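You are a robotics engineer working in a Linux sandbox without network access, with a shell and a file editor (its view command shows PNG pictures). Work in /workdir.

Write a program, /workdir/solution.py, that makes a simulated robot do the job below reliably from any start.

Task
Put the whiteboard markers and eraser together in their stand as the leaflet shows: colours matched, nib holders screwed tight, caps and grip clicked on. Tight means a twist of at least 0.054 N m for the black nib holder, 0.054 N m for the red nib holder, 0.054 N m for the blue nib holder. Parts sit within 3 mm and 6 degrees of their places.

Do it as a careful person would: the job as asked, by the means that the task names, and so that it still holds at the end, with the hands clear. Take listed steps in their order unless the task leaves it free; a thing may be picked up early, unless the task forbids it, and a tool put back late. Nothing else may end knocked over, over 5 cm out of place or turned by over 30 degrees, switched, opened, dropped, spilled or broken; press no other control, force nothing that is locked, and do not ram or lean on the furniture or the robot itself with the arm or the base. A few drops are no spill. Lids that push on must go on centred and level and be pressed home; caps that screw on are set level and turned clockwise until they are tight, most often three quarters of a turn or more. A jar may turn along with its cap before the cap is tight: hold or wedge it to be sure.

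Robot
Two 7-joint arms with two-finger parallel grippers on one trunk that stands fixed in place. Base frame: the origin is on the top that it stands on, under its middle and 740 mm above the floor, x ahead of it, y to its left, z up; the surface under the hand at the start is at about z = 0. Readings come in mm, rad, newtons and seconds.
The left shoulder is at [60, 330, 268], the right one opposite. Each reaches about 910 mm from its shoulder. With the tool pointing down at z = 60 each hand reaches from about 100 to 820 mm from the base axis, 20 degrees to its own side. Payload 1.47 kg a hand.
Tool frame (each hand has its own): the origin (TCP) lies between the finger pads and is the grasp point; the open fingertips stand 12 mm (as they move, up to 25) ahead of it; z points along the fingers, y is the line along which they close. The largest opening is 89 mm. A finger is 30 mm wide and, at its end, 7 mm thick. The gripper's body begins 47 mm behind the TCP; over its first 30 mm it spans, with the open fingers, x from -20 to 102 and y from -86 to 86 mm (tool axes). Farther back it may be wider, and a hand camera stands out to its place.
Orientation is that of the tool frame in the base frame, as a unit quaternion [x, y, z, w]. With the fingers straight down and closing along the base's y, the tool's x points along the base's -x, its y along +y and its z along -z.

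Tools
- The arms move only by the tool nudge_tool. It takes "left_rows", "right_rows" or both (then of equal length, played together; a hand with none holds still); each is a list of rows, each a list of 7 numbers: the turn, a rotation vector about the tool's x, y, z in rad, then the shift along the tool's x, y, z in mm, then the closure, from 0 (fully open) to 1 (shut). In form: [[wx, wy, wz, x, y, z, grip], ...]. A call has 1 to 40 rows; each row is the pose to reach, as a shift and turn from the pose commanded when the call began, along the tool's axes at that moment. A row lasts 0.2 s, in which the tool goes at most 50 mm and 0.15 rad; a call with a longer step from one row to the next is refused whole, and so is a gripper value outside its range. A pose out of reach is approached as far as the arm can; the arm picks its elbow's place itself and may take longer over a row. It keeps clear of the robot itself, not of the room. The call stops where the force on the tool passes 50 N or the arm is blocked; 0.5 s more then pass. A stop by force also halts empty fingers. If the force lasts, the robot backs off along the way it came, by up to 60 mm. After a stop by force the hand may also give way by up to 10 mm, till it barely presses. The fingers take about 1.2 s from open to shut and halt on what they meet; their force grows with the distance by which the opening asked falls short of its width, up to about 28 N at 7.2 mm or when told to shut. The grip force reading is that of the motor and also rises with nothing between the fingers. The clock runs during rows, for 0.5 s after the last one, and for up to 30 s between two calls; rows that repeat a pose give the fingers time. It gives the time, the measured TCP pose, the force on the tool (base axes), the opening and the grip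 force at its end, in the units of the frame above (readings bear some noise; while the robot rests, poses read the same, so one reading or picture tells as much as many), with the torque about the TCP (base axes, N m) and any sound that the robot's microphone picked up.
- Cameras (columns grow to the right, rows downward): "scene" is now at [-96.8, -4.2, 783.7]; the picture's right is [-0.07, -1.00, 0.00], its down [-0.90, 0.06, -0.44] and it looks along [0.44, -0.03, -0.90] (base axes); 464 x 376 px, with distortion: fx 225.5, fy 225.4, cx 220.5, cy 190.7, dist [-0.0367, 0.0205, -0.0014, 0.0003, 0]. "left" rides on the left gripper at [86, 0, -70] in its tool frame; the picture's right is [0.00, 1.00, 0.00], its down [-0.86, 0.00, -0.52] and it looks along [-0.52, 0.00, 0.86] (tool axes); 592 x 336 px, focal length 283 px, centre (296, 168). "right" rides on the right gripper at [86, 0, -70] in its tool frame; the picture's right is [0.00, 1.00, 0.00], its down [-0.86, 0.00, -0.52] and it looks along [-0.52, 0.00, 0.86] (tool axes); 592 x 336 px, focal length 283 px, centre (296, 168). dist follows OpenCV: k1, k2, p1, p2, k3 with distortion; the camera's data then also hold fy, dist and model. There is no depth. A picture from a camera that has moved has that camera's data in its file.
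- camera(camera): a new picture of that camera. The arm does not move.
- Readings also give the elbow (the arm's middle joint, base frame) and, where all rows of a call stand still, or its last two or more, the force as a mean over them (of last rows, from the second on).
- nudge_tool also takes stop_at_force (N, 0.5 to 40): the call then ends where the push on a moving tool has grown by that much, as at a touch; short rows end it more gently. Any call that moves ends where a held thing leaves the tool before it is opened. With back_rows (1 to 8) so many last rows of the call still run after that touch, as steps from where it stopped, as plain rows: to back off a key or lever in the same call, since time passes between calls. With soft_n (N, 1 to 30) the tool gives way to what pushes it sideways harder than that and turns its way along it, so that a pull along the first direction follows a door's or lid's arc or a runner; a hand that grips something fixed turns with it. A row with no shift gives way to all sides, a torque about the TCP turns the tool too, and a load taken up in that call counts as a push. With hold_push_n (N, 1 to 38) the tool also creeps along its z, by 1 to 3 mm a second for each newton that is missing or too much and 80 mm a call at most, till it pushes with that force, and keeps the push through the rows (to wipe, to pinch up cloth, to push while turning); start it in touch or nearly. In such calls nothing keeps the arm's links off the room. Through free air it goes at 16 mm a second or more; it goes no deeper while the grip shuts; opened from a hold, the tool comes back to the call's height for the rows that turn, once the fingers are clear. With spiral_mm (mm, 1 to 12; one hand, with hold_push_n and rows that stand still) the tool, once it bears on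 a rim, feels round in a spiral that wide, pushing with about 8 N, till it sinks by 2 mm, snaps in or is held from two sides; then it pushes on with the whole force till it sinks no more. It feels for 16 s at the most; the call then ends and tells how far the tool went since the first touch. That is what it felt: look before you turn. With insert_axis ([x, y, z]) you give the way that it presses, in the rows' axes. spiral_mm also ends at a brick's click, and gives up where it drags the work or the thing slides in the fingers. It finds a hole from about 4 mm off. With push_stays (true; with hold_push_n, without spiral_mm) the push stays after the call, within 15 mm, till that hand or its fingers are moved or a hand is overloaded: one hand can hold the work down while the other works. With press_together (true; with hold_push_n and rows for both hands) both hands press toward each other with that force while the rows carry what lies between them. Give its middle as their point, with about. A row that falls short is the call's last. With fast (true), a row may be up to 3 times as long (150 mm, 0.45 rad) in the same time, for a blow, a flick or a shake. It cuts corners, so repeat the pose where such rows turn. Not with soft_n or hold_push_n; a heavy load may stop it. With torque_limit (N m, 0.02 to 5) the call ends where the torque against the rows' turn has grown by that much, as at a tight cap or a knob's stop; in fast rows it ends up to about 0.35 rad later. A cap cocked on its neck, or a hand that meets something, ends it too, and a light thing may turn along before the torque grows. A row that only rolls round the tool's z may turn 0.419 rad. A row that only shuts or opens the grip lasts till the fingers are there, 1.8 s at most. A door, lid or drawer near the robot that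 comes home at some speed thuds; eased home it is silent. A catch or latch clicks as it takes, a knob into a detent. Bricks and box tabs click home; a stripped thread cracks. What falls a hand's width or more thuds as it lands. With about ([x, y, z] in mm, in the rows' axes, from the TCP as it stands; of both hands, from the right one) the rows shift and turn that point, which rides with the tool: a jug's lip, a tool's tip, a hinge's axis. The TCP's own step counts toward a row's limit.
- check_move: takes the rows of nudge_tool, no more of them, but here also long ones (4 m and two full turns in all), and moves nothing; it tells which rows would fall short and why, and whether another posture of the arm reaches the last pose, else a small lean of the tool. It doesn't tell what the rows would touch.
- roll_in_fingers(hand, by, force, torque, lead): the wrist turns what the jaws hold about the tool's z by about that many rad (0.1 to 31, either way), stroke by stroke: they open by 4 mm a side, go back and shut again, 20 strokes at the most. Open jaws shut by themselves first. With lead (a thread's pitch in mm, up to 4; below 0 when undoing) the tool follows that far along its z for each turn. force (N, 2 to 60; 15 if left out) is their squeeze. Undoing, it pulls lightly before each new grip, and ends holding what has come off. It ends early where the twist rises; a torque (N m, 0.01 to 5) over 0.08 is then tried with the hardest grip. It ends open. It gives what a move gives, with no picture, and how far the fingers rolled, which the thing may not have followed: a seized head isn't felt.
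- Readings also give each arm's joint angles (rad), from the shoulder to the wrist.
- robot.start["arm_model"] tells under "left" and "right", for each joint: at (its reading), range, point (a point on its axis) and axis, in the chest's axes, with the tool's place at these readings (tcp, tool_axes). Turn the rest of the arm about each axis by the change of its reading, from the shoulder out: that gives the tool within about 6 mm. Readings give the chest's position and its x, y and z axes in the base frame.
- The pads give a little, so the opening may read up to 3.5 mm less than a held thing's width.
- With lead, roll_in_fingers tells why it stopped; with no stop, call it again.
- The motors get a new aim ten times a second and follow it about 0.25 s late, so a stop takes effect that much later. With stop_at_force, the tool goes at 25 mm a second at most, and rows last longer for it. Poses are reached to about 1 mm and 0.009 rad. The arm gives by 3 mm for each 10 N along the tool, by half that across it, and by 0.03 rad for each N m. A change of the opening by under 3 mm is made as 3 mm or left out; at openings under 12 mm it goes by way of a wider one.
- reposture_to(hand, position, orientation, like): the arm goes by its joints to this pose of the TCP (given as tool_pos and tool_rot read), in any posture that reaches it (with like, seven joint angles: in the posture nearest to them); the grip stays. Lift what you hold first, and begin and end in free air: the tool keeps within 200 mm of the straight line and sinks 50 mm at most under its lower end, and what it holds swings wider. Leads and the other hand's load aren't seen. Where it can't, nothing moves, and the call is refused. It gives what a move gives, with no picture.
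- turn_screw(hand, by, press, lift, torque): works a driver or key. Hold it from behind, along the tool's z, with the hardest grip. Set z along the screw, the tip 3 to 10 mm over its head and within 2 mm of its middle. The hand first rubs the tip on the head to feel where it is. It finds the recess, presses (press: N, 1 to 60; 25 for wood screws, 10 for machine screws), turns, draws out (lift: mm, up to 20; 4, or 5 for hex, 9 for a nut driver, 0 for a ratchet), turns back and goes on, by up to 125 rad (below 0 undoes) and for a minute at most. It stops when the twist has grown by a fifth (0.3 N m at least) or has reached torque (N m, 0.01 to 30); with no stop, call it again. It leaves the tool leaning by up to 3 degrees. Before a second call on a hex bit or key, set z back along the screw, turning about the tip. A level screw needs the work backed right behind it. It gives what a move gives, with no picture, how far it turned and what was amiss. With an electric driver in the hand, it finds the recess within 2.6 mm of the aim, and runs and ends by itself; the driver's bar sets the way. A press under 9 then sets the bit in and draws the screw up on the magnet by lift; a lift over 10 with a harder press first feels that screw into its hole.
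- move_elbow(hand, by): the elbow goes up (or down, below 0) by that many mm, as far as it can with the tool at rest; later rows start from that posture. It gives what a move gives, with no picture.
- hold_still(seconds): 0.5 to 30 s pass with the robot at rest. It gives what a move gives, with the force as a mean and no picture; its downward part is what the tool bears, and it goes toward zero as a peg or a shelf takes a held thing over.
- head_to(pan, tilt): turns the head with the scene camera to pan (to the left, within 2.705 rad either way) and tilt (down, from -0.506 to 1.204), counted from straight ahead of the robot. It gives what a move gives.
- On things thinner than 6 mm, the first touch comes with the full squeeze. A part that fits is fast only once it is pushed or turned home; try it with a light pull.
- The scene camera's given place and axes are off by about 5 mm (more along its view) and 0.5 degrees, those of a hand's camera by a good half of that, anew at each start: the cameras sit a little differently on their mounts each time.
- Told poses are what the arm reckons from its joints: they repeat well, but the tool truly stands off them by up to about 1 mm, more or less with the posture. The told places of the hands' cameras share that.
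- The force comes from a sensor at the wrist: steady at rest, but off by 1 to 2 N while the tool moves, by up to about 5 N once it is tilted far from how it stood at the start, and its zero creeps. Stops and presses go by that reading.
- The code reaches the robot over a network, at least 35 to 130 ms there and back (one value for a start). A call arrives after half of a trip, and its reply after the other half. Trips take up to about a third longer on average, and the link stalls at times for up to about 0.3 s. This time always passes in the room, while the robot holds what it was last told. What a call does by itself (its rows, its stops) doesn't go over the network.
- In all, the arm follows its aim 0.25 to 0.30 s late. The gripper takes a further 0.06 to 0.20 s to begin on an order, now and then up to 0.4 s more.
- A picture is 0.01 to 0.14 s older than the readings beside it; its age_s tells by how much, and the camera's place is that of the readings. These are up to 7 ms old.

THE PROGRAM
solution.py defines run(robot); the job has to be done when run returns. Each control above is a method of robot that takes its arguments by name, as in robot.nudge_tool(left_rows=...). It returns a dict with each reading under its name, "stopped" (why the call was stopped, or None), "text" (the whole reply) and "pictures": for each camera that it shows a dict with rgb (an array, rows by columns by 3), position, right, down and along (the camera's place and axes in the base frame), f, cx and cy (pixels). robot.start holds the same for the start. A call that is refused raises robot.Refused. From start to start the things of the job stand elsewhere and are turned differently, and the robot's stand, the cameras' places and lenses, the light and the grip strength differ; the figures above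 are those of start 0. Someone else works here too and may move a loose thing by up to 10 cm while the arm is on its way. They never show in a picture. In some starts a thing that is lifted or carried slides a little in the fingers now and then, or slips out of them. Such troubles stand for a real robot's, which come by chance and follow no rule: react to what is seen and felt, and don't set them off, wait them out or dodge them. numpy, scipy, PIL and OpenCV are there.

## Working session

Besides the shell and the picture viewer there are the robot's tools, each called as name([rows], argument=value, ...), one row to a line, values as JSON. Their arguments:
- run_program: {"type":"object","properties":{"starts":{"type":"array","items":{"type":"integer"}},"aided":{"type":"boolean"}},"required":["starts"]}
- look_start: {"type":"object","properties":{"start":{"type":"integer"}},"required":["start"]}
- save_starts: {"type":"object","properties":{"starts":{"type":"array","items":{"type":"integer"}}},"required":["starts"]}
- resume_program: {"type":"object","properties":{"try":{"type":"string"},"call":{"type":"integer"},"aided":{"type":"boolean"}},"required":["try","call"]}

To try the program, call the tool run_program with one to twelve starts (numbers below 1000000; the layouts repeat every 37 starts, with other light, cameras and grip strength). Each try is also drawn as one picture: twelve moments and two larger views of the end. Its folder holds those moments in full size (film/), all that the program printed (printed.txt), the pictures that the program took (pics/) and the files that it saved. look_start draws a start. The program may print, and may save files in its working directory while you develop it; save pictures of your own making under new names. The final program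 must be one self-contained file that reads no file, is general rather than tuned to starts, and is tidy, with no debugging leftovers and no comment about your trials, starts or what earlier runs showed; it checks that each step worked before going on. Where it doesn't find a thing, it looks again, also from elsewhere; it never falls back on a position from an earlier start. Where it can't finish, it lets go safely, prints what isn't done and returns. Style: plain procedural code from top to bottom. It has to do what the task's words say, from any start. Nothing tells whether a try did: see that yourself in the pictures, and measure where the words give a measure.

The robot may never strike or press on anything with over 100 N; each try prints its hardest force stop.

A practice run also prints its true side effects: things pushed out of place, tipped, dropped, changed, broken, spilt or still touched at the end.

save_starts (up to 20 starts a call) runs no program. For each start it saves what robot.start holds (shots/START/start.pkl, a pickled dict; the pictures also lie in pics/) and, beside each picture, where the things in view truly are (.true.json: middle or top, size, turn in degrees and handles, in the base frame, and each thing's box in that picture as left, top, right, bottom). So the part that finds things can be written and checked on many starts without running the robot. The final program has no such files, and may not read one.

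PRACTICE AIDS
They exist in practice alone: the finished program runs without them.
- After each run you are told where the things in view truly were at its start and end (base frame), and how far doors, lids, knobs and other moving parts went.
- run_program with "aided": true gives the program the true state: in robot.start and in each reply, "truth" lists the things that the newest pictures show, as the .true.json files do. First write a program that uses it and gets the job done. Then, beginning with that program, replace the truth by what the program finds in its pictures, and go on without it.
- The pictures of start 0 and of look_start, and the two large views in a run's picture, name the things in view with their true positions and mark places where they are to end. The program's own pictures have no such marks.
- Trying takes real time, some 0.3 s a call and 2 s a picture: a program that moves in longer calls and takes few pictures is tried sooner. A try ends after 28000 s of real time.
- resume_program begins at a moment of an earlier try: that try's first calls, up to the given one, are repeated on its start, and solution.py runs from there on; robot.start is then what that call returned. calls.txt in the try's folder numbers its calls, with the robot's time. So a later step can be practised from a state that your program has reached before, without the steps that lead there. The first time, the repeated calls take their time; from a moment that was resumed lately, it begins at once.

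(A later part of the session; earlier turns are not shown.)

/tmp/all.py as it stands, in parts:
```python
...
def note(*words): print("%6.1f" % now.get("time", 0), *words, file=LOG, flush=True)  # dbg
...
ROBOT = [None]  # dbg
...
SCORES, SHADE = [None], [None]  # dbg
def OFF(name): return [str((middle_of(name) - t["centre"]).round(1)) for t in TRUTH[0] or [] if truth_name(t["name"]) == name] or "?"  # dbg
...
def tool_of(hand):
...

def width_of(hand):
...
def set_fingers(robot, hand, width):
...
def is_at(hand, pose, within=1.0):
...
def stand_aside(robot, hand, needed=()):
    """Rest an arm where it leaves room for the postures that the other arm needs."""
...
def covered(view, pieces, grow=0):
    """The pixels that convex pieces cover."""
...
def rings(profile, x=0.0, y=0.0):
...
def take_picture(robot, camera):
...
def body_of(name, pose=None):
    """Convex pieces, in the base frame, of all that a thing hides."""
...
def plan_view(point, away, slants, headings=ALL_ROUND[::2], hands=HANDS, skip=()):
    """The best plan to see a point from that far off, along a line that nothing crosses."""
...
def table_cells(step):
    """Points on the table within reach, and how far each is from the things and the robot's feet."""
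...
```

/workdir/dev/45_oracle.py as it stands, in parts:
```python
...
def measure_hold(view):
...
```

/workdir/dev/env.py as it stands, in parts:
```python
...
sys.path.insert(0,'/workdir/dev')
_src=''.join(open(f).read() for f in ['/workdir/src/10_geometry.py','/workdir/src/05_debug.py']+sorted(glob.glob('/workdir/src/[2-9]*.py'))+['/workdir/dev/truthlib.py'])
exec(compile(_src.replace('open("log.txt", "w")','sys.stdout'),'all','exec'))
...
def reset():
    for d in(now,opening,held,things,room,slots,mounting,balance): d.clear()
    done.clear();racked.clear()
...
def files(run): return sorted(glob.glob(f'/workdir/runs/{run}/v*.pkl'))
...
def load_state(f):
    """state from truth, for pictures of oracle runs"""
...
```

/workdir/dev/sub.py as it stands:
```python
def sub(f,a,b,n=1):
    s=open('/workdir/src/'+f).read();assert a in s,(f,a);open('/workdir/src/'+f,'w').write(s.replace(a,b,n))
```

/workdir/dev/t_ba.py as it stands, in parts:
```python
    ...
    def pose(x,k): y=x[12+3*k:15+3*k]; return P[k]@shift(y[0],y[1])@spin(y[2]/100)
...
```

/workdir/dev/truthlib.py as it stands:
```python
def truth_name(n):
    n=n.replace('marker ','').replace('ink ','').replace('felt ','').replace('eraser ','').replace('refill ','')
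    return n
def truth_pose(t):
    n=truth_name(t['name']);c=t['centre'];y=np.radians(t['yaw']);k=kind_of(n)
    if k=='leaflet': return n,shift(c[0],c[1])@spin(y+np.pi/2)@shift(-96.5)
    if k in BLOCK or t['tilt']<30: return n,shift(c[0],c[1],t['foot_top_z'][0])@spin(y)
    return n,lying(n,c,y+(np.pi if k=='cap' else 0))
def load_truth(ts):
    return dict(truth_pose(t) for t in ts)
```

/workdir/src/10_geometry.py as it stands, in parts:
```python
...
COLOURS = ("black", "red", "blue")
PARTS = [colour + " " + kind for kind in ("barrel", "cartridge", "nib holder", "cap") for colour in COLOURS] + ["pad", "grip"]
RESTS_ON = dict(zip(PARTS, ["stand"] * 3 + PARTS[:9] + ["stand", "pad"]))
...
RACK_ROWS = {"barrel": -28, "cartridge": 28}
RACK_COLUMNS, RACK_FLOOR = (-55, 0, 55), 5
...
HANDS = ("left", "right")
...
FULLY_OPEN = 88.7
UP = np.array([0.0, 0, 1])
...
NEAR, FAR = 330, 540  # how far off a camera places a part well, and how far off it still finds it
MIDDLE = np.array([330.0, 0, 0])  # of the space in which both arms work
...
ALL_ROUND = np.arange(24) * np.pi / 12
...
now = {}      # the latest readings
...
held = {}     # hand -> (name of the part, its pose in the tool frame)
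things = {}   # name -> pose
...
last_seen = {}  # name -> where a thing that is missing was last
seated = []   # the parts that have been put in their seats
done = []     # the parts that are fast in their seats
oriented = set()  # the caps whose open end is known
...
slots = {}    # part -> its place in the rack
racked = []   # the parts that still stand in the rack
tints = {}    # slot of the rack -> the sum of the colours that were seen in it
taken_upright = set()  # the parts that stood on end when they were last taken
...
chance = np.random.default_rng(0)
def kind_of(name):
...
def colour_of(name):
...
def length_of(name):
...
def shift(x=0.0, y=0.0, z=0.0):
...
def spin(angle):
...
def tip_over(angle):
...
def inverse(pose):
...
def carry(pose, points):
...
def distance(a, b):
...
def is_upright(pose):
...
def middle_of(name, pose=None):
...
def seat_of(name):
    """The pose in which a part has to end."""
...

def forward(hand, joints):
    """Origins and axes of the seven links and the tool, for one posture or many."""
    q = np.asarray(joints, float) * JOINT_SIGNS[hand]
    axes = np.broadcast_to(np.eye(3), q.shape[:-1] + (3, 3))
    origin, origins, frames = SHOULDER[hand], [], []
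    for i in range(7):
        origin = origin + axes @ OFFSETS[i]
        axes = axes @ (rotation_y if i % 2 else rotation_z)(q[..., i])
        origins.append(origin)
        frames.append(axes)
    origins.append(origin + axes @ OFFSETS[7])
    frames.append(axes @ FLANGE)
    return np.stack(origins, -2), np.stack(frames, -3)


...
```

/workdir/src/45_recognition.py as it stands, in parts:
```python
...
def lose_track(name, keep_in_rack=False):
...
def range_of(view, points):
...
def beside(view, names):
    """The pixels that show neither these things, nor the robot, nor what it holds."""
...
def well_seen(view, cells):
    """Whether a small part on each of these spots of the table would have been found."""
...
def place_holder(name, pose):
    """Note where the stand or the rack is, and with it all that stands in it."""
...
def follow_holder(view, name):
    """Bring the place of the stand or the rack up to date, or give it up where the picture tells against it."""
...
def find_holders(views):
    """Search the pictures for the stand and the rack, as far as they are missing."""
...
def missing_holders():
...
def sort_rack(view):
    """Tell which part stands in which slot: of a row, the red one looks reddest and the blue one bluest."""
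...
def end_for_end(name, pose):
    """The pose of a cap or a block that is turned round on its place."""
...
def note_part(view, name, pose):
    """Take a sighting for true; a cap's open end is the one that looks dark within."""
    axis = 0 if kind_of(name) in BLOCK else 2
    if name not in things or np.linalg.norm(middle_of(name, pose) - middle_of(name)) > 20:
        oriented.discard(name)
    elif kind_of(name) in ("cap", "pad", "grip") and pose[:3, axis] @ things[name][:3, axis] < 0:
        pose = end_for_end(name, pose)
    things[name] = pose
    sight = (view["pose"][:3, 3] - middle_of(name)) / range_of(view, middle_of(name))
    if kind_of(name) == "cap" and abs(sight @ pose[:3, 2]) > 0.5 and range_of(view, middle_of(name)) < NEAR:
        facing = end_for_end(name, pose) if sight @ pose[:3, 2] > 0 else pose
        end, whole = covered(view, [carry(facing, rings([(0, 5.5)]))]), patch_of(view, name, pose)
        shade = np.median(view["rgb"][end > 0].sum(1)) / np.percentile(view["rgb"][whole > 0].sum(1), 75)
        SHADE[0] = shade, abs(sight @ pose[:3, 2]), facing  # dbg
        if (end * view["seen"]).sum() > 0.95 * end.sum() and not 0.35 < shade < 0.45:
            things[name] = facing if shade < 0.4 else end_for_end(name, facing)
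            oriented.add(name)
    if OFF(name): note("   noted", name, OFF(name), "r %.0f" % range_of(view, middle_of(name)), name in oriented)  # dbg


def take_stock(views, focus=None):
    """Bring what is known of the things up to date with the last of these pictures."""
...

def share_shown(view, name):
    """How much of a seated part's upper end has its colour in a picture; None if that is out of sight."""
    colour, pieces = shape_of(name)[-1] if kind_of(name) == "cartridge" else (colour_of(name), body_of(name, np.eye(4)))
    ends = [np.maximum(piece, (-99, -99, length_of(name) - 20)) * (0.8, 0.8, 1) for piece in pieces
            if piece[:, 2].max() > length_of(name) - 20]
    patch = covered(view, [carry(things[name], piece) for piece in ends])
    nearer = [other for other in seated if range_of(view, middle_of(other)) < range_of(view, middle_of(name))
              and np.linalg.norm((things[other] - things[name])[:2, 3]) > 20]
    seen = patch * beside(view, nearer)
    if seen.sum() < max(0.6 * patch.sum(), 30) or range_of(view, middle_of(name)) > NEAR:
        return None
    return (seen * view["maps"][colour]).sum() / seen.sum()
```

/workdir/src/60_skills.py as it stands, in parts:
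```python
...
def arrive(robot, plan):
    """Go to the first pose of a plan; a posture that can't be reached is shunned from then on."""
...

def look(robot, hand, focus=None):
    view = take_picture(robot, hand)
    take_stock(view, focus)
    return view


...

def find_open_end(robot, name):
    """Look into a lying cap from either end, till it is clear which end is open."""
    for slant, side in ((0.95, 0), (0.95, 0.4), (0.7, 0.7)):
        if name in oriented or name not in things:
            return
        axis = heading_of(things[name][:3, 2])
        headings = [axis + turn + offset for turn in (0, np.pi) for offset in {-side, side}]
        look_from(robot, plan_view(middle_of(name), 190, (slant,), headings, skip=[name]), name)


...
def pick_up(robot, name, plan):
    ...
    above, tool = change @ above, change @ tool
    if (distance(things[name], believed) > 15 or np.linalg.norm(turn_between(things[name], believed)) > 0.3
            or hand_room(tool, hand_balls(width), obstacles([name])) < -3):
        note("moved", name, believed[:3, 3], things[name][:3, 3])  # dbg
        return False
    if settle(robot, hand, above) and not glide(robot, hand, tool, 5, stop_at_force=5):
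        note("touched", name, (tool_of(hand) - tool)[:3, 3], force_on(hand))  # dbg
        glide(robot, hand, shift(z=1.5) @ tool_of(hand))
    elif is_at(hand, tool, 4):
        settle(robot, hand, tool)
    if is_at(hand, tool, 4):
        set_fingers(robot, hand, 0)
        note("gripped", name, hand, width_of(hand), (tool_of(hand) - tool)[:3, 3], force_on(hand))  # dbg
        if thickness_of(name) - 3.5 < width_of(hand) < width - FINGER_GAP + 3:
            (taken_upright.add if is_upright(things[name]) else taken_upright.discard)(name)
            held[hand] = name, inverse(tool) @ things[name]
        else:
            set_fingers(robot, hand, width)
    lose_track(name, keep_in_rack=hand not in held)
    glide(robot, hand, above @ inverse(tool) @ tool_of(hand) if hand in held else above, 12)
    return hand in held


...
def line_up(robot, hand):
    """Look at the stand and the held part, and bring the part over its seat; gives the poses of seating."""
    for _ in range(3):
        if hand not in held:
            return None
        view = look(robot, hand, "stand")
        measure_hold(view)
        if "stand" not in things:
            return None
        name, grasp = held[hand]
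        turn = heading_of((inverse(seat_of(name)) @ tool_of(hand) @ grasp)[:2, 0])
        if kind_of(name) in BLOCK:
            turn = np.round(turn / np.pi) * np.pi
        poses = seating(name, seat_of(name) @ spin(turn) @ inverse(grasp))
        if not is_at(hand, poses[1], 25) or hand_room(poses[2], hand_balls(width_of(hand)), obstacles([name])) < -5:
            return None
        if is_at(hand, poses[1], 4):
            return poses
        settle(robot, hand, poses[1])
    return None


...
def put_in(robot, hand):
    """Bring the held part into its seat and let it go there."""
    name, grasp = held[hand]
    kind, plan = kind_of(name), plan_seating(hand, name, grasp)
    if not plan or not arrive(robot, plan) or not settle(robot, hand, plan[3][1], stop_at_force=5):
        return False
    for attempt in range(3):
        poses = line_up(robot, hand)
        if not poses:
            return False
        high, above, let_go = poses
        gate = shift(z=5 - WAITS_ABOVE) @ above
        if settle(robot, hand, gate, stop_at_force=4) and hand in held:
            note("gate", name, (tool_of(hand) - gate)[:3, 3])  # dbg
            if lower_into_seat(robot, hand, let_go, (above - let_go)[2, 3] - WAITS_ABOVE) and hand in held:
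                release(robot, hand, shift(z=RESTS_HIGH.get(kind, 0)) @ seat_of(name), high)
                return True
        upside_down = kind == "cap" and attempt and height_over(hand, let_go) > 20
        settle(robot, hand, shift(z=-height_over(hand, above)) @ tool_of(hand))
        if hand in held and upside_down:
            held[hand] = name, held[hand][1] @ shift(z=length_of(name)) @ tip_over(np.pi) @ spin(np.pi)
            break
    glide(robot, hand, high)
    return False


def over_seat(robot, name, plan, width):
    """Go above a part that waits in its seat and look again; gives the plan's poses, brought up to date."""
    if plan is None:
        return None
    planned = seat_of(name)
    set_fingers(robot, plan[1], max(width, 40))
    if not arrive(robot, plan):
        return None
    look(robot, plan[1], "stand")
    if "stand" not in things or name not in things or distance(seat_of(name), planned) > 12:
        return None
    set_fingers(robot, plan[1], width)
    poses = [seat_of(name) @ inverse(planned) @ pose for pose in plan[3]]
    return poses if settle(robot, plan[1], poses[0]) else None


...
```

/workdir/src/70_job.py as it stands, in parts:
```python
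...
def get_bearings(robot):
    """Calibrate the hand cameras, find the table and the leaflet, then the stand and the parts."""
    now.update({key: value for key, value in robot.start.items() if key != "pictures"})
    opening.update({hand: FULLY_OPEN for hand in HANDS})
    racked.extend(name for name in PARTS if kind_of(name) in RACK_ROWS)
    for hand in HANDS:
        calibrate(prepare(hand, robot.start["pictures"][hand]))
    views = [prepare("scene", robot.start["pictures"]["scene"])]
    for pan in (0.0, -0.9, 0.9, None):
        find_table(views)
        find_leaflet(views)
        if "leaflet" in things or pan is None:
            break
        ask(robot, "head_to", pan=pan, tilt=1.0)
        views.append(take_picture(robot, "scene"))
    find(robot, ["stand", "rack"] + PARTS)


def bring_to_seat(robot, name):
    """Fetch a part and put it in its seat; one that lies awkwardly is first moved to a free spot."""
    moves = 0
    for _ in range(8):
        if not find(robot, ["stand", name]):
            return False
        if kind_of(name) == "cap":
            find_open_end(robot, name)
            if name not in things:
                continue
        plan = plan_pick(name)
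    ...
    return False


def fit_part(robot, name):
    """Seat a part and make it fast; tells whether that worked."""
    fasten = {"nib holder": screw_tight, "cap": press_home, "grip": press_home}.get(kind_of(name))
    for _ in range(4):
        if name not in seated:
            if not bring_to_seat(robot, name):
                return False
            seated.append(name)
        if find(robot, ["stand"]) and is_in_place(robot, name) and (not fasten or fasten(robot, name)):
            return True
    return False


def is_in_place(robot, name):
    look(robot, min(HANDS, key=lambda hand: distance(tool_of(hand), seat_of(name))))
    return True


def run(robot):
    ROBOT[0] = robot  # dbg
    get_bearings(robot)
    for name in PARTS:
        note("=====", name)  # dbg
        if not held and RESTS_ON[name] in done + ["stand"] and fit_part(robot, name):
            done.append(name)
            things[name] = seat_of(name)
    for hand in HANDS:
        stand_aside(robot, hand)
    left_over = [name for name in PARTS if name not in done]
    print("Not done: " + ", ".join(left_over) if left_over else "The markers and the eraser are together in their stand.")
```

```bash
cd /workdir; cat > /tmp/e.py <<'EOF'
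exec(open('/workdir/dev/sub.py').read())
R='45_recognition.py'
s=open('/workdir/src/'+R).read()
a=s.index('    sight = (view["pose"][:3, 3] - middle_of(name))');b=s.index('    if OFF(name)')
s=s[:a]+'''    away = range_of(view, middle_of(name))
    end_on = (middle_of(name) - view["pose"][:3, 3]) @ pose[:3, 2] / away
    if kind_of(name) == "cap" and abs(end_on) > 0.5 and away < NEAR and not is_upright(pose):
        facing, brightness = pose if end_on > 0 else end_for_end(name, pose), view["rgb"].sum(2)
        bore, inner, outer = (covered(view, [carry(facing, rings([(0, radius)]))]) > 0 for radius in (5, 7.5, 9.5))
        if (outer > inner).sum() > 20 and bore.any() and view["seen"][outer].mean() > 0.9:
            shade = np.median(brightness[bore]) / np.median(brightness[outer > inner])
            SHADE[0] = shade, abs(end_on), facing; note("   shade", name, "%.2f %.2f" % (shade, end_on))  # dbg
            if not 0.5 < shade < 0.62:
                things[name] = facing if shade < 0.56 else end_for_end(name, facing)
                oriented.add(name)
'''+s[b:]
s=s.replace('''    if OFF(name): note("   noted", name, OFF(name), "r %.0f" % range_of(view, middle_of(name)), name in oriented)  # dbg''','''    note("   noted", name, OFF(name), "r %.0f" % away, "oriented" * (name in oriented))  # dbg''')
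a=s.index('def share_shown(')
s=s[:a]+'''def is_shown(view, name):
    """Whether a picture shows the upper end of a seated part; None if it can't tell."""
    low, middle = length_of(name) - (3 if kind_of(name) == "cartridge" else 18), middle_of(name)
    ends = [np.maximum(piece, (-99, -99, low)) * (0.8, 0.8, 1) for piece in body_of(name, np.eye(4)) if piece[:, 2].max() > low]
    patch = covered(view, [carry(things[name], piece) for piece in ends])
    seen = patch * beside(view, [other for other in seated if range_of(view, middle_of(other)) < range_of(view, middle)
                                 and np.linalg.norm((middle_of(other) - middle)[:2]) > 20])
    if seen.sum() < max(0.6 * patch.sum(), 30) or range_of(view, middle) > NEAR or patch[1:-1, 1:-1].sum() < patch.sum():
        return None
    colour = view["maps"]["plain"] * (1 - view["maps"]["dark"]) if kind_of(name) == "cartridge" else view["maps"][colour_of(name)]
    share = (seen * colour).sum() / seen.sum()
    note("   shown", name, "%.2f" % share)  # dbg
    return None if 0.2 < share < 0.5 else share > 0.35


'''
open('/workdir/src/'+R,'w').write(s)

K='60_skills.py'
s=open('/workdir/src/'+K).read()
a=s.index('def look(');b=s.index('def find_open_end(')
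s=s[:a]+'''def look(robot, hand, focus=None, earlier=()):
    view = take_picture(robot, hand)
    take_stock([*earlier, view], focus)
    return view


def look_from(robot, plan, focus=None, earlier=()):
    """Carry out a plan for a view; gives the picture, or None."""
    if plan is None or plan[1] in held:
        return None
    set_fingers(robot, plan[1], FULLY_OPEN)
    return look(robot, plan[1], focus, earlier) if arrive(robot, plan) else None


def scan(robot, names):
    """Look over the table, outward from where the things were last seen, till they are all found."""
    cells, spare = table_cells(25)
    doubt, views = 1.0 * (spare > 0), []
    for _ in range(50):
        missing = [name for name in names if name not in things]
        if not missing or len(views) == 24:
            break
        likely = np.exp(-np.linalg.norm((cells - last_seen.get(missing[0], MIDDLE))[:, :2], axis=1) / 220) * doubt
        candidates = np.argsort(-likely)[:300:3]
        nearness = np.exp(-np.linalg.norm(cells[candidates, None] - cells, axis=2) ** 2 / 150 ** 2)
        spot = cells[candidates[np.argmax(nearness @ likely * doubt[candidates])]]
        doubt[np.linalg.norm(cells - spot, axis=1) < 45] *= 0.3
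        headings = ALL_ROUND[::2] + chance.random()
        note("find", len(missing), missing[0], "spot", spot, "doubt %.0f" % doubt.sum())  # dbg
        plan = plan_view(spot, 400, (0.3, 0.65), headings) or plan_view(spot, 290, (0.1, 0.5, 0.9), headings)
        view = look_from(robot, plan, earlier=views[-4:])
        if view:
            views.append(view)
            doubt[well_seen(view, cells)] *= 0.06
    return all(name in things for name in names)


def find(robot, names):
    """Make sure of the things' places; the stand and the rack come first, as the parts are told from them."""
    return scan(robot, missing_holders()) and scan(robot, names)


def is_in_place(robot, name):
    """See that a part stands in its seat: from where the nearer hand is, or else from a better place."""
    view = look(robot, min(HANDS, key=lambda hand: distance(tool_of(hand), seat_of(name))))
    for slants in ((0.5, 0.8), (0.3, 0.65), None):
        shown = is_shown(view, name) if view and "stand" in things else None
        if shown is not None or slants is None or not find(robot, ["stand"]):
            return shown is None or shown
        top = carry(seat_of(name), (0, 0, length_of(name)))
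        view = look_from(robot, plan_view(top, 210, slants, ALL_ROUND[::2] + chance.random()))


'''+s[b:]
open('/workdir/src/'+K,'w').write(s)
sub(K,'(0.7, 0.7)):','(0.78, 0.55)):')
sub(K,'''        view = look(robot, hand, "stand")
        measure_hold(view)
''','''        look(robot, hand)
''')
sub(K,'look(robot, plan[1], "stand")','look(robot, plan[1])')
sub(K,'''    for attempt in range(3):
        poses = line_up(robot, hand)
        if not poses:
            return False
        high, above, let_go = poses
''','''    for attempt, slide in enumerate((0, 4.5, -4.5)):
        poses = line_up(robot, hand)
        if not poses:
            return False
        high, above, let_go = (shift(*slide * np.cross(pose[:3, 1], UP)) @ pose for pose in poses)
''')
sub(K,'''            held[hand] = name, held[hand][1] @ shift(z=length_of(name)) @ tip_over(np.pi) @ spin(np.pi)
''','''            held[hand] = name, end_for_end(name, held[hand][1])
            taken_upright.discard(name)
''')
sub(K,'''    lose_track(name, keep_in_rack=hand not in held)
''','''    lose_track(name, keep_in_rack=there)
''')
sub(K,'''    if is_at(hand, tool, 4):
        set_fingers(robot, hand, 0)
''','''    there = True
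    if is_at(hand, tool, 4):
        set_fingers(robot, hand, 0)
        there = width_of(hand) > 6
''')
sub(K,'''            held[hand] = name, inverse(tool) @ things[name]
''','''            held[hand], there = (name, inverse(tool) @ things[name]), False
''')
J='70_job.py'
sub(J,'''    racked.extend(name for name in PARTS if kind_of(name) in RACK_ROWS)
''','''    slots.update({colour + " " + kind: (x, y) for kind, y in RACK_ROWS.items() for colour, x in zip(COLOURS, RACK_COLUMNS)})
    racked.extend(slots)
''')
sub(J,'find(robot, ["stand", "rack"] + PARTS)','find(robot, PARTS)')
sub(J,'if not find(robot, ["stand", name]):','if not find(robot, [name]):')
s=open('/workdir/src/'+J).read()
a=s.index('def fit_part(')
s=s[:a]+'''def fit_part(robot, name):
    """Seat a part and make it fast; tells whether that worked."""
    fasten = {"nib holder": screw_tight, "cap": press_home, "grip": press_home}.get(kind_of(name))
    for _ in range(4):
        if name not in seated:
            if not bring_to_seat(robot, name):
                return False
            seated.append(name)
        if not is_in_place(robot, name):
            note("NOT IN PLACE", name)  # dbg
            seated.remove(name)
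            lose_track(name)
        elif find(robot, []) and (not fasten or fasten(robot, name)):
            return True
    return False


def run(robot):
    ROBOT[0] = robot  # dbg
    get_bearings(robot)
    for _, step_parts in itertools.groupby(PARTS, kind_of):
        for name in 2 * list(step_parts):
            if name not in done: note("=====", name)  # dbg
            if name not in done and not held and RESTS_ON[name] in done + ["stand"] and fit_part(robot, name):
                done.append(name)
                things[name] = seat_of(name)
    for hand in HANDS:
        stand_aside(robot, hand)
    left_over = [name for name in PARTS if name not in done]
    print("Not done: " + ", ".join(left_over) if left_over else "The markers and the eraser are together in their stand.")
'''
open('/workdir/src/'+J,'w').write(s)
sub('10_geometry.py','def forward(','def forward(')
EOF
python3 /tmp/e.py
sed -i 's/for d in(now,opening,held,things,room,slots,mounting,balance): d.clear()/for d in(now,opening,held,things,room,slots,mounting,balance,tints,last_seen): d.clear()/' dev/env.py
cat > dev/t_rack.py <<'EOF'
exec(open('/workdir/dev/env.py').read())
for run in sys.argv[1:]:
  print(run); tints.clear(); views=[]; mine={}
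  sl={c+' '+k:(x,y) for k,y in RACK_ROWS.items() for c,x in zip(COLOURS,RACK_COLUMNS)}
  for f in files(run)[:26]:
    v,d,T,L=load_state(f); true=dict(slots); slots.update(sl)
    for n in list(things):
        if n in['stand','rack']+racked: del things[n]
    for n in mine: place_holder(n,mine[n])
    views.append(v); now['time']=int(f[-7:-4])
    for name in [n for n in('stand','rack') if n in things and (n=='stand' or racked)]: follow_holder(v,name)
    find_holders(views[-5:])
    if racked and 'rack' in things:
        sort_rack(v); sl=dict(slots)
        if sl!=true: print('   WRONG SLOTS',{n:slots[n][0] for n in racked})
    mine={n:things[n] for n in('stand','rack') if n in things}
  print({k:np.round(np.log(t)-np.log(t)[1],2)[[0,2]].tolist() for k,t in tints.items()})
EOF
python3 dev/t_rack.py 019_start0 019_start8 | sed 's/array//g; s/  */ /g' | cut -c1-150
```

```text
019_start0
 1.0 search stand 0.93 [264. 108.] [([0.99, 1. , 0.86])]
 1.0 search rack 0.66 [408. 284.] [([0.85, 0.96, 0.63])]
 WRONG SLOTS {'black barrel': 0, 'red barrel': 55, 'blue barrel': -55, 'black cartridge': -55, 'red cartridge': 55, 'blue cartridge': 0}
 2.0 follow stand [-0.65 -0.77] 0.1 sup 1.00 agr 1.00 sight 0.16 r 294 steep 0.99
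 WRONG SLOTS {'black barrel': 0, 'red barrel': 55, 'blue barrel': -55, 'black cartridge': -55, 'red cartridge': 55, 'blue cartridge': 0}
 3.0 follow stand [-1.65 -0.73] 0.2 sup 0.99 agr 1.00 sight 0.80 r 425 steep 0.83
 3.0 follow rack [-2.25 -0.8 ] 0.1 sup 0.88 agr 0.99 sight 1.00 r 372 steep 0.96
 5.0 follow stand [-1.25 -0.51] -0.1 sup 0.98 agr 1.00 sight 0.97 r 402 steep 0.72
 5.0 follow rack [-3.59 3.86] 4.1 sup 0.61 agr 0.91 sight 0.67 r 524 steep 0.57
 6.0 follow stand [-0.85 1.25] 0.2 sup 0.96 agr 0.95 sight 0.30 r 333 steep 0.63
 6.0 follow rack [-0.99 -1.07] 0.3 sup 0.87 agr 0.96 sight 0.89 r 221 steep 0.97
 7.0 follow stand [ 0.17 -1.31] 0.2 sup 0.93 agr 1.00 sight 0.47 r 257 steep 0.74
 7.0 follow rack [0.57 0.16] 0.2 sup 0.68 agr 0.99 sight 0.67 r 249 steep 0.78
 8.0 follow stand [-0.16 0.16] 0.0 sup 0.96 agr 0.97 sight 0.55 r 253 steep 0.74
 8.0 follow rack [-0.17 -0.02] 0.2 sup 0.67 agr 0.93 sight 0.67 r 245 steep 0.79
 9.0 follow stand [0.01 0.24] 0.0 sup 0.92 agr 1.00 sight 0.48 r 256 steep 0.73
 9.0 follow rack [ 0.12 -0.07] 0.5 sup 0.70 agr 1.00 sight 0.67 r 248 steep 0.78
 10.0 follow stand [-0.18 -0.4 ] -0.2 sup 0.98 agr 0.95 sight 0.45 r 285 steep 0.79
 10.0 follow rack [-0.11 -0.35] -0.5 sup 0.69 agr 0.96 sight 0.90 r 278 steep 0.83
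 11.0 follow stand [-0.38 1.89] 0.5 sup 0.84 agr 0.99 sight 0.73 r 302 steep 0.62
 11.0 follow rack [0.09 0.8 ] -0.4 sup 0.84 agr 0.88 sight 0.52 r 196 steep 0.99
 12.0 follow stand [ 0.21 -2.08] -0.3 sup 0.93 agr 0.98 sight 0.62 r 221 steep 0.76
 12.0 follow rack [-0.6 -0.29] 0.1 sup 0.84 agr 1.00 sight 0.07 r 223 steep 0.77
 13.0 follow stand [-0.53 -0.15] -0.1 sup 0.95 agr 0.98 sight 0.78 r 251 steep 0.82
 13.0 follow rack [-0.88 0.03] -0.1 sup 0.75 agr 1.00 sight 0.09 r 255 steep 0.83
 14.0 follow stand [0.78 2.84] 0.1 sup 0.98 agr 1.00 sight 0.11 r 284 steep 0.67
 14.0 follow rack [0.34 1.87] 0.1 sup 0.82 agr 0.90 sight 0.61 r 198 steep 0.99
 15.0 follow stand [0.15 1.77] -0.0 sup 1.00 agr 1.00 sight 0.39 r 187 steep 0.90
 15.0 follow rack [-0.41 -1. ] 0.1 sup 0.90 agr 0.92 sight 0.51 r 337 steep 0.52
 16.0 follow stand [-0.3 0.15] 0.1 sup 1.00 agr 1.00 sight 0.67 r 222 steep 0.93
 16.0 follow rack [-0.5 -1. ] -0.0 sup 0.93 agr 0.95 sight 0.64 r 358 steep 0.59
 17.0 follow stand [1.02 0.25] 0.1 sup 0.99 agr 1.00 sight 0.23 r 313 steep 0.65
 17.0 follow rack [ 0.18 -0.36] 0.2 sup 0.98 agr 0.95 sight 0.73 r 257 steep 0.82
 18.0 follow stand [-0.86 -0.28] -0.1 sup 1.00 agr 1.00 sight 0.51 r 253 steep 0.96
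 18.0 follow rack [-0.99 -0.56] 0.0 sup 0.97 agr 0.95 sight 0.91 r 294 steep 0.85
 19.0 follow stand [0.03 0.3 ] 0.0 sup 0.99 agr 1.00 sight 0.51 r 289 steep 0.97
 19.0 follow rack [0.02 0.12] 0.0 sup 0.99 agr 0.94 sight 0.91 r 327 steep 0.88
 20.0 follow stand [1.17 1.09] -0.0 sup 0.99 agr 1.00 sight 0.23 r 366 steep 0.56
 20.0 follow rack [1.08 0.95] 0.1 sup 1.00 agr 1.00 sight 0.96 r 230 steep 0.92
 21.0 follow stand [-0.11 -0.52] -0.0 sup 0.99 agr 0.99 sight 0.53 r 247 steep 0.98
 21.0 follow rack [-1.11 -1.49] 0.0 sup 0.98 agr 1.00 sight 1.00 r 322 steep 0.77
 22.0 follow stand [-0.2 0.15] 0.0 sup 1.00 agr 1.00 sight 0.66 r 285 steep 0.98
 22.0 follow rack [-0.23 0.09] 0.0 sup 1.00 agr 1.00 sight 1.00 r 352 steep 0.81
 23.0 follow stand [1.93 0.34] -0.1 sup 1.00 agr 1.00 sight 0.28 r 349 steep 0.59
 23.0 follow rack [1.27 0.64] 0.1 sup 1.00 agr 1.00 sight 1.00 r 237 steep 0.89
 24.0 follow stand [ 0.22 -0.31] 0.0 sup 0.99 agr 1.00 sight 0.50 r 258 steep 0.94
 25.0 follow stand [ 0.05 -0.15] -0.0 sup 1.00 agr 1.00 sight 0.75 r 293 steep 0.96
 26.0 follow stand [1.11 1.6 ] -0.3 sup 1.00 agr 1.00 sight 0.44 r 473 steep 0.75
{(-55, -28): [-0.3400000035762787, 0.5], (0, -28): [0.14000000059604645, -0.23999999463558197], (55, -28): [1.25, -0.3400000035762787], (-55, 28): [1.
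019_start8
 1.0 search stand 0.99 [ 460. -176.] [([0.99, 1. , 1. ])]
 1.0 search rack 0.24 [ 28. -40.] []
 2.0 follow stand [ 1.16 -4.96] 0.1 sup 0.96 agr 0.99 sight 0.97 r 398 steep 0.73
 2.0 search rack 0.38 [ 244. -452.] []
 3.0 search rack 0.67 [216. 320.] [([0.75, 0.97, 0.54])]
 4.0 follow stand [-2.29 0.29] -0.0 sup 0.98 agr 0.99 sight 0.95 r 363 steep 0.80
 5.0 follow rack [-1.07 1.32] -0.2 sup 0.70 agr 0.72 sight 0.92 r 375 steep 0.79
 7.0 follow rack [-3.54 -1.63] -0.2 sup 0.91 agr 0.91 sight 0.97 r 226 steep 0.96
 8.0 follow stand [-0.49 -2.5 ] -0.1 sup 0.99 agr 0.98 sight 0.73 r 250 steep 0.77
 9.0 follow stand [-0.48 -0.78] 0.0 sup 0.98 agr 0.97 sight 0.81 r 279 steep 0.82
 10.0 follow rack [0.01 0.52] -0.1 sup 0.91 agr 0.98 sight 0.52 r 199 steep 0.99
 11.0 follow stand [-0.9 0.92] -0.0 sup 0.96 agr 0.97 sight 0.77 r 221 steep 0.77
 12.0 follow stand [ 0.56 -0.22] -0.0 sup 0.96 agr 0.97 sight 0.87 r 250 steep 0.83
 13.0 follow rack [1.68 1.07] 0.1 sup 0.83 agr 1.00 sight 0.39 r 160 steep 0.83
 14.0 follow stand [3.15 1.13] 0.1 sup 0.74 agr 0.95 sight 0.51 r 151 steep 0.70
 15.0 follow stand [ 4.42 -4.05] -0.3 sup 0.95 agr 0.98 sight 0.44 r 177 steep 0.81
 16.0 follow rack [-1.4 0.38] 0.1 sup 1.00 agr 1.00 sight 1.00 r 245 steep 0.87
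 17.0 follow stand [-4.3 0.69] -0.1 sup 0.91 agr 0.98 sight 0.75 r 313 steep 0.78
 18.0 follow stand [ 0.21 -0.07] -0.0 sup 0.92 agr 0.98 sight 0.74 r 311 steep 0.78
 19.0 follow stand [-0.05 -0.16] -0.0 sup 0.91 agr 0.98 sight 0.75 r 311 steep 0.78
 20.0 follow stand [-0.32 -0.06] -0.0 sup 0.99 agr 0.99 sight 0.89 r 340 steep 0.82
 21.0 follow rack [-2.16 -1.92] 0.3 sup 0.99 agr 1.00 sight 0.58 r 259 steep 0.90
 22.0 follow stand [ 0.04 -0.6 ] 0.0 sup 1.00 agr 0.96 sight 0.69 r 288 steep 0.92
 23.0 follow stand [-0.43 -0.02] 0.0 sup 0.99 agr 0.94 sight 0.68 r 288 steep 0.92
 24.0 follow stand [ 0.13 -0.05] -0.0 sup 0.99 agr 0.96 sight 0.69 r 287 steep 0.92
 25.0 follow stand [0.25 0.34] 0.0 sup 1.00 agr 0.96 sight 0.68 r 288 steep 0.92
 26.0 follow stand [-0.45 -0.34] -0.0 sup 0.87 agr 0.85 sight 0.80 r 322 steep 0.93
{(-55, -28): [-0.25, 0.4300000071525574], (0, -28): [0.10999999940395355, -0.23000000417232513], (55, -28): [1.1399999856948853, -0.33000001311302185]
```

```bash
cd /workdir && ls && ls src dev && wc -l src/* && cat dev/build.sh
```

```text
dev
pics
runs
shots
solution.py
src
start0
view
dev:
45_oracle.py
build.sh
env.py
exp0.py
exp_nib.py
exp_probe.py
flip.py
kin0.py
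layouts.py
lg.sh
lib0.py
measure_hold_old.py
ortho.py
ov.py
ov2.py
rooms.pkl
sheet.py
sub.py
t_ba.py
t_cal.py
t_col.py
t_crop.py
t_hold.py
t_lc.py
t_leaf.py
t_loose.py
t_maps.py
t_plan.py
t_rack.py
t_shade.py
t_sheet.py
t_stand.py
t_why.py
tab.py
truthlib.py

src:
05_debug.py
10_geometry.py
20_clearance.py
30_motion.py
40_vision.py
45_recognition.py
50_planning.py
60_skills.py
70_job.py
   18 src/05_debug.py
  282 src/10_geometry.py
  134 src/20_clearance.py
  220 src/30_motion.py
  330 src/40_vision.py
  286 src/45_recognition.py
  174 src/50_planning.py
  341 src/60_skills.py
   79 src/70_job.py
 1864 total
#!/bin/bash
# build.sh        -> solution.py with logging ;  build.sh final -> stripped
cd /workdir/src
if [ "$1" = final ]; then cat 10_* [2-9]*.py | grep -v '# dbg$' > ../solution.py
else cat 10_* 05_* [2-9]*.py ../dev/truthlib.py > ../solution.py; fi
cd ..; python3 -m py_compile solution.py && rm -rf __pycache__; wc -l solution.py
```

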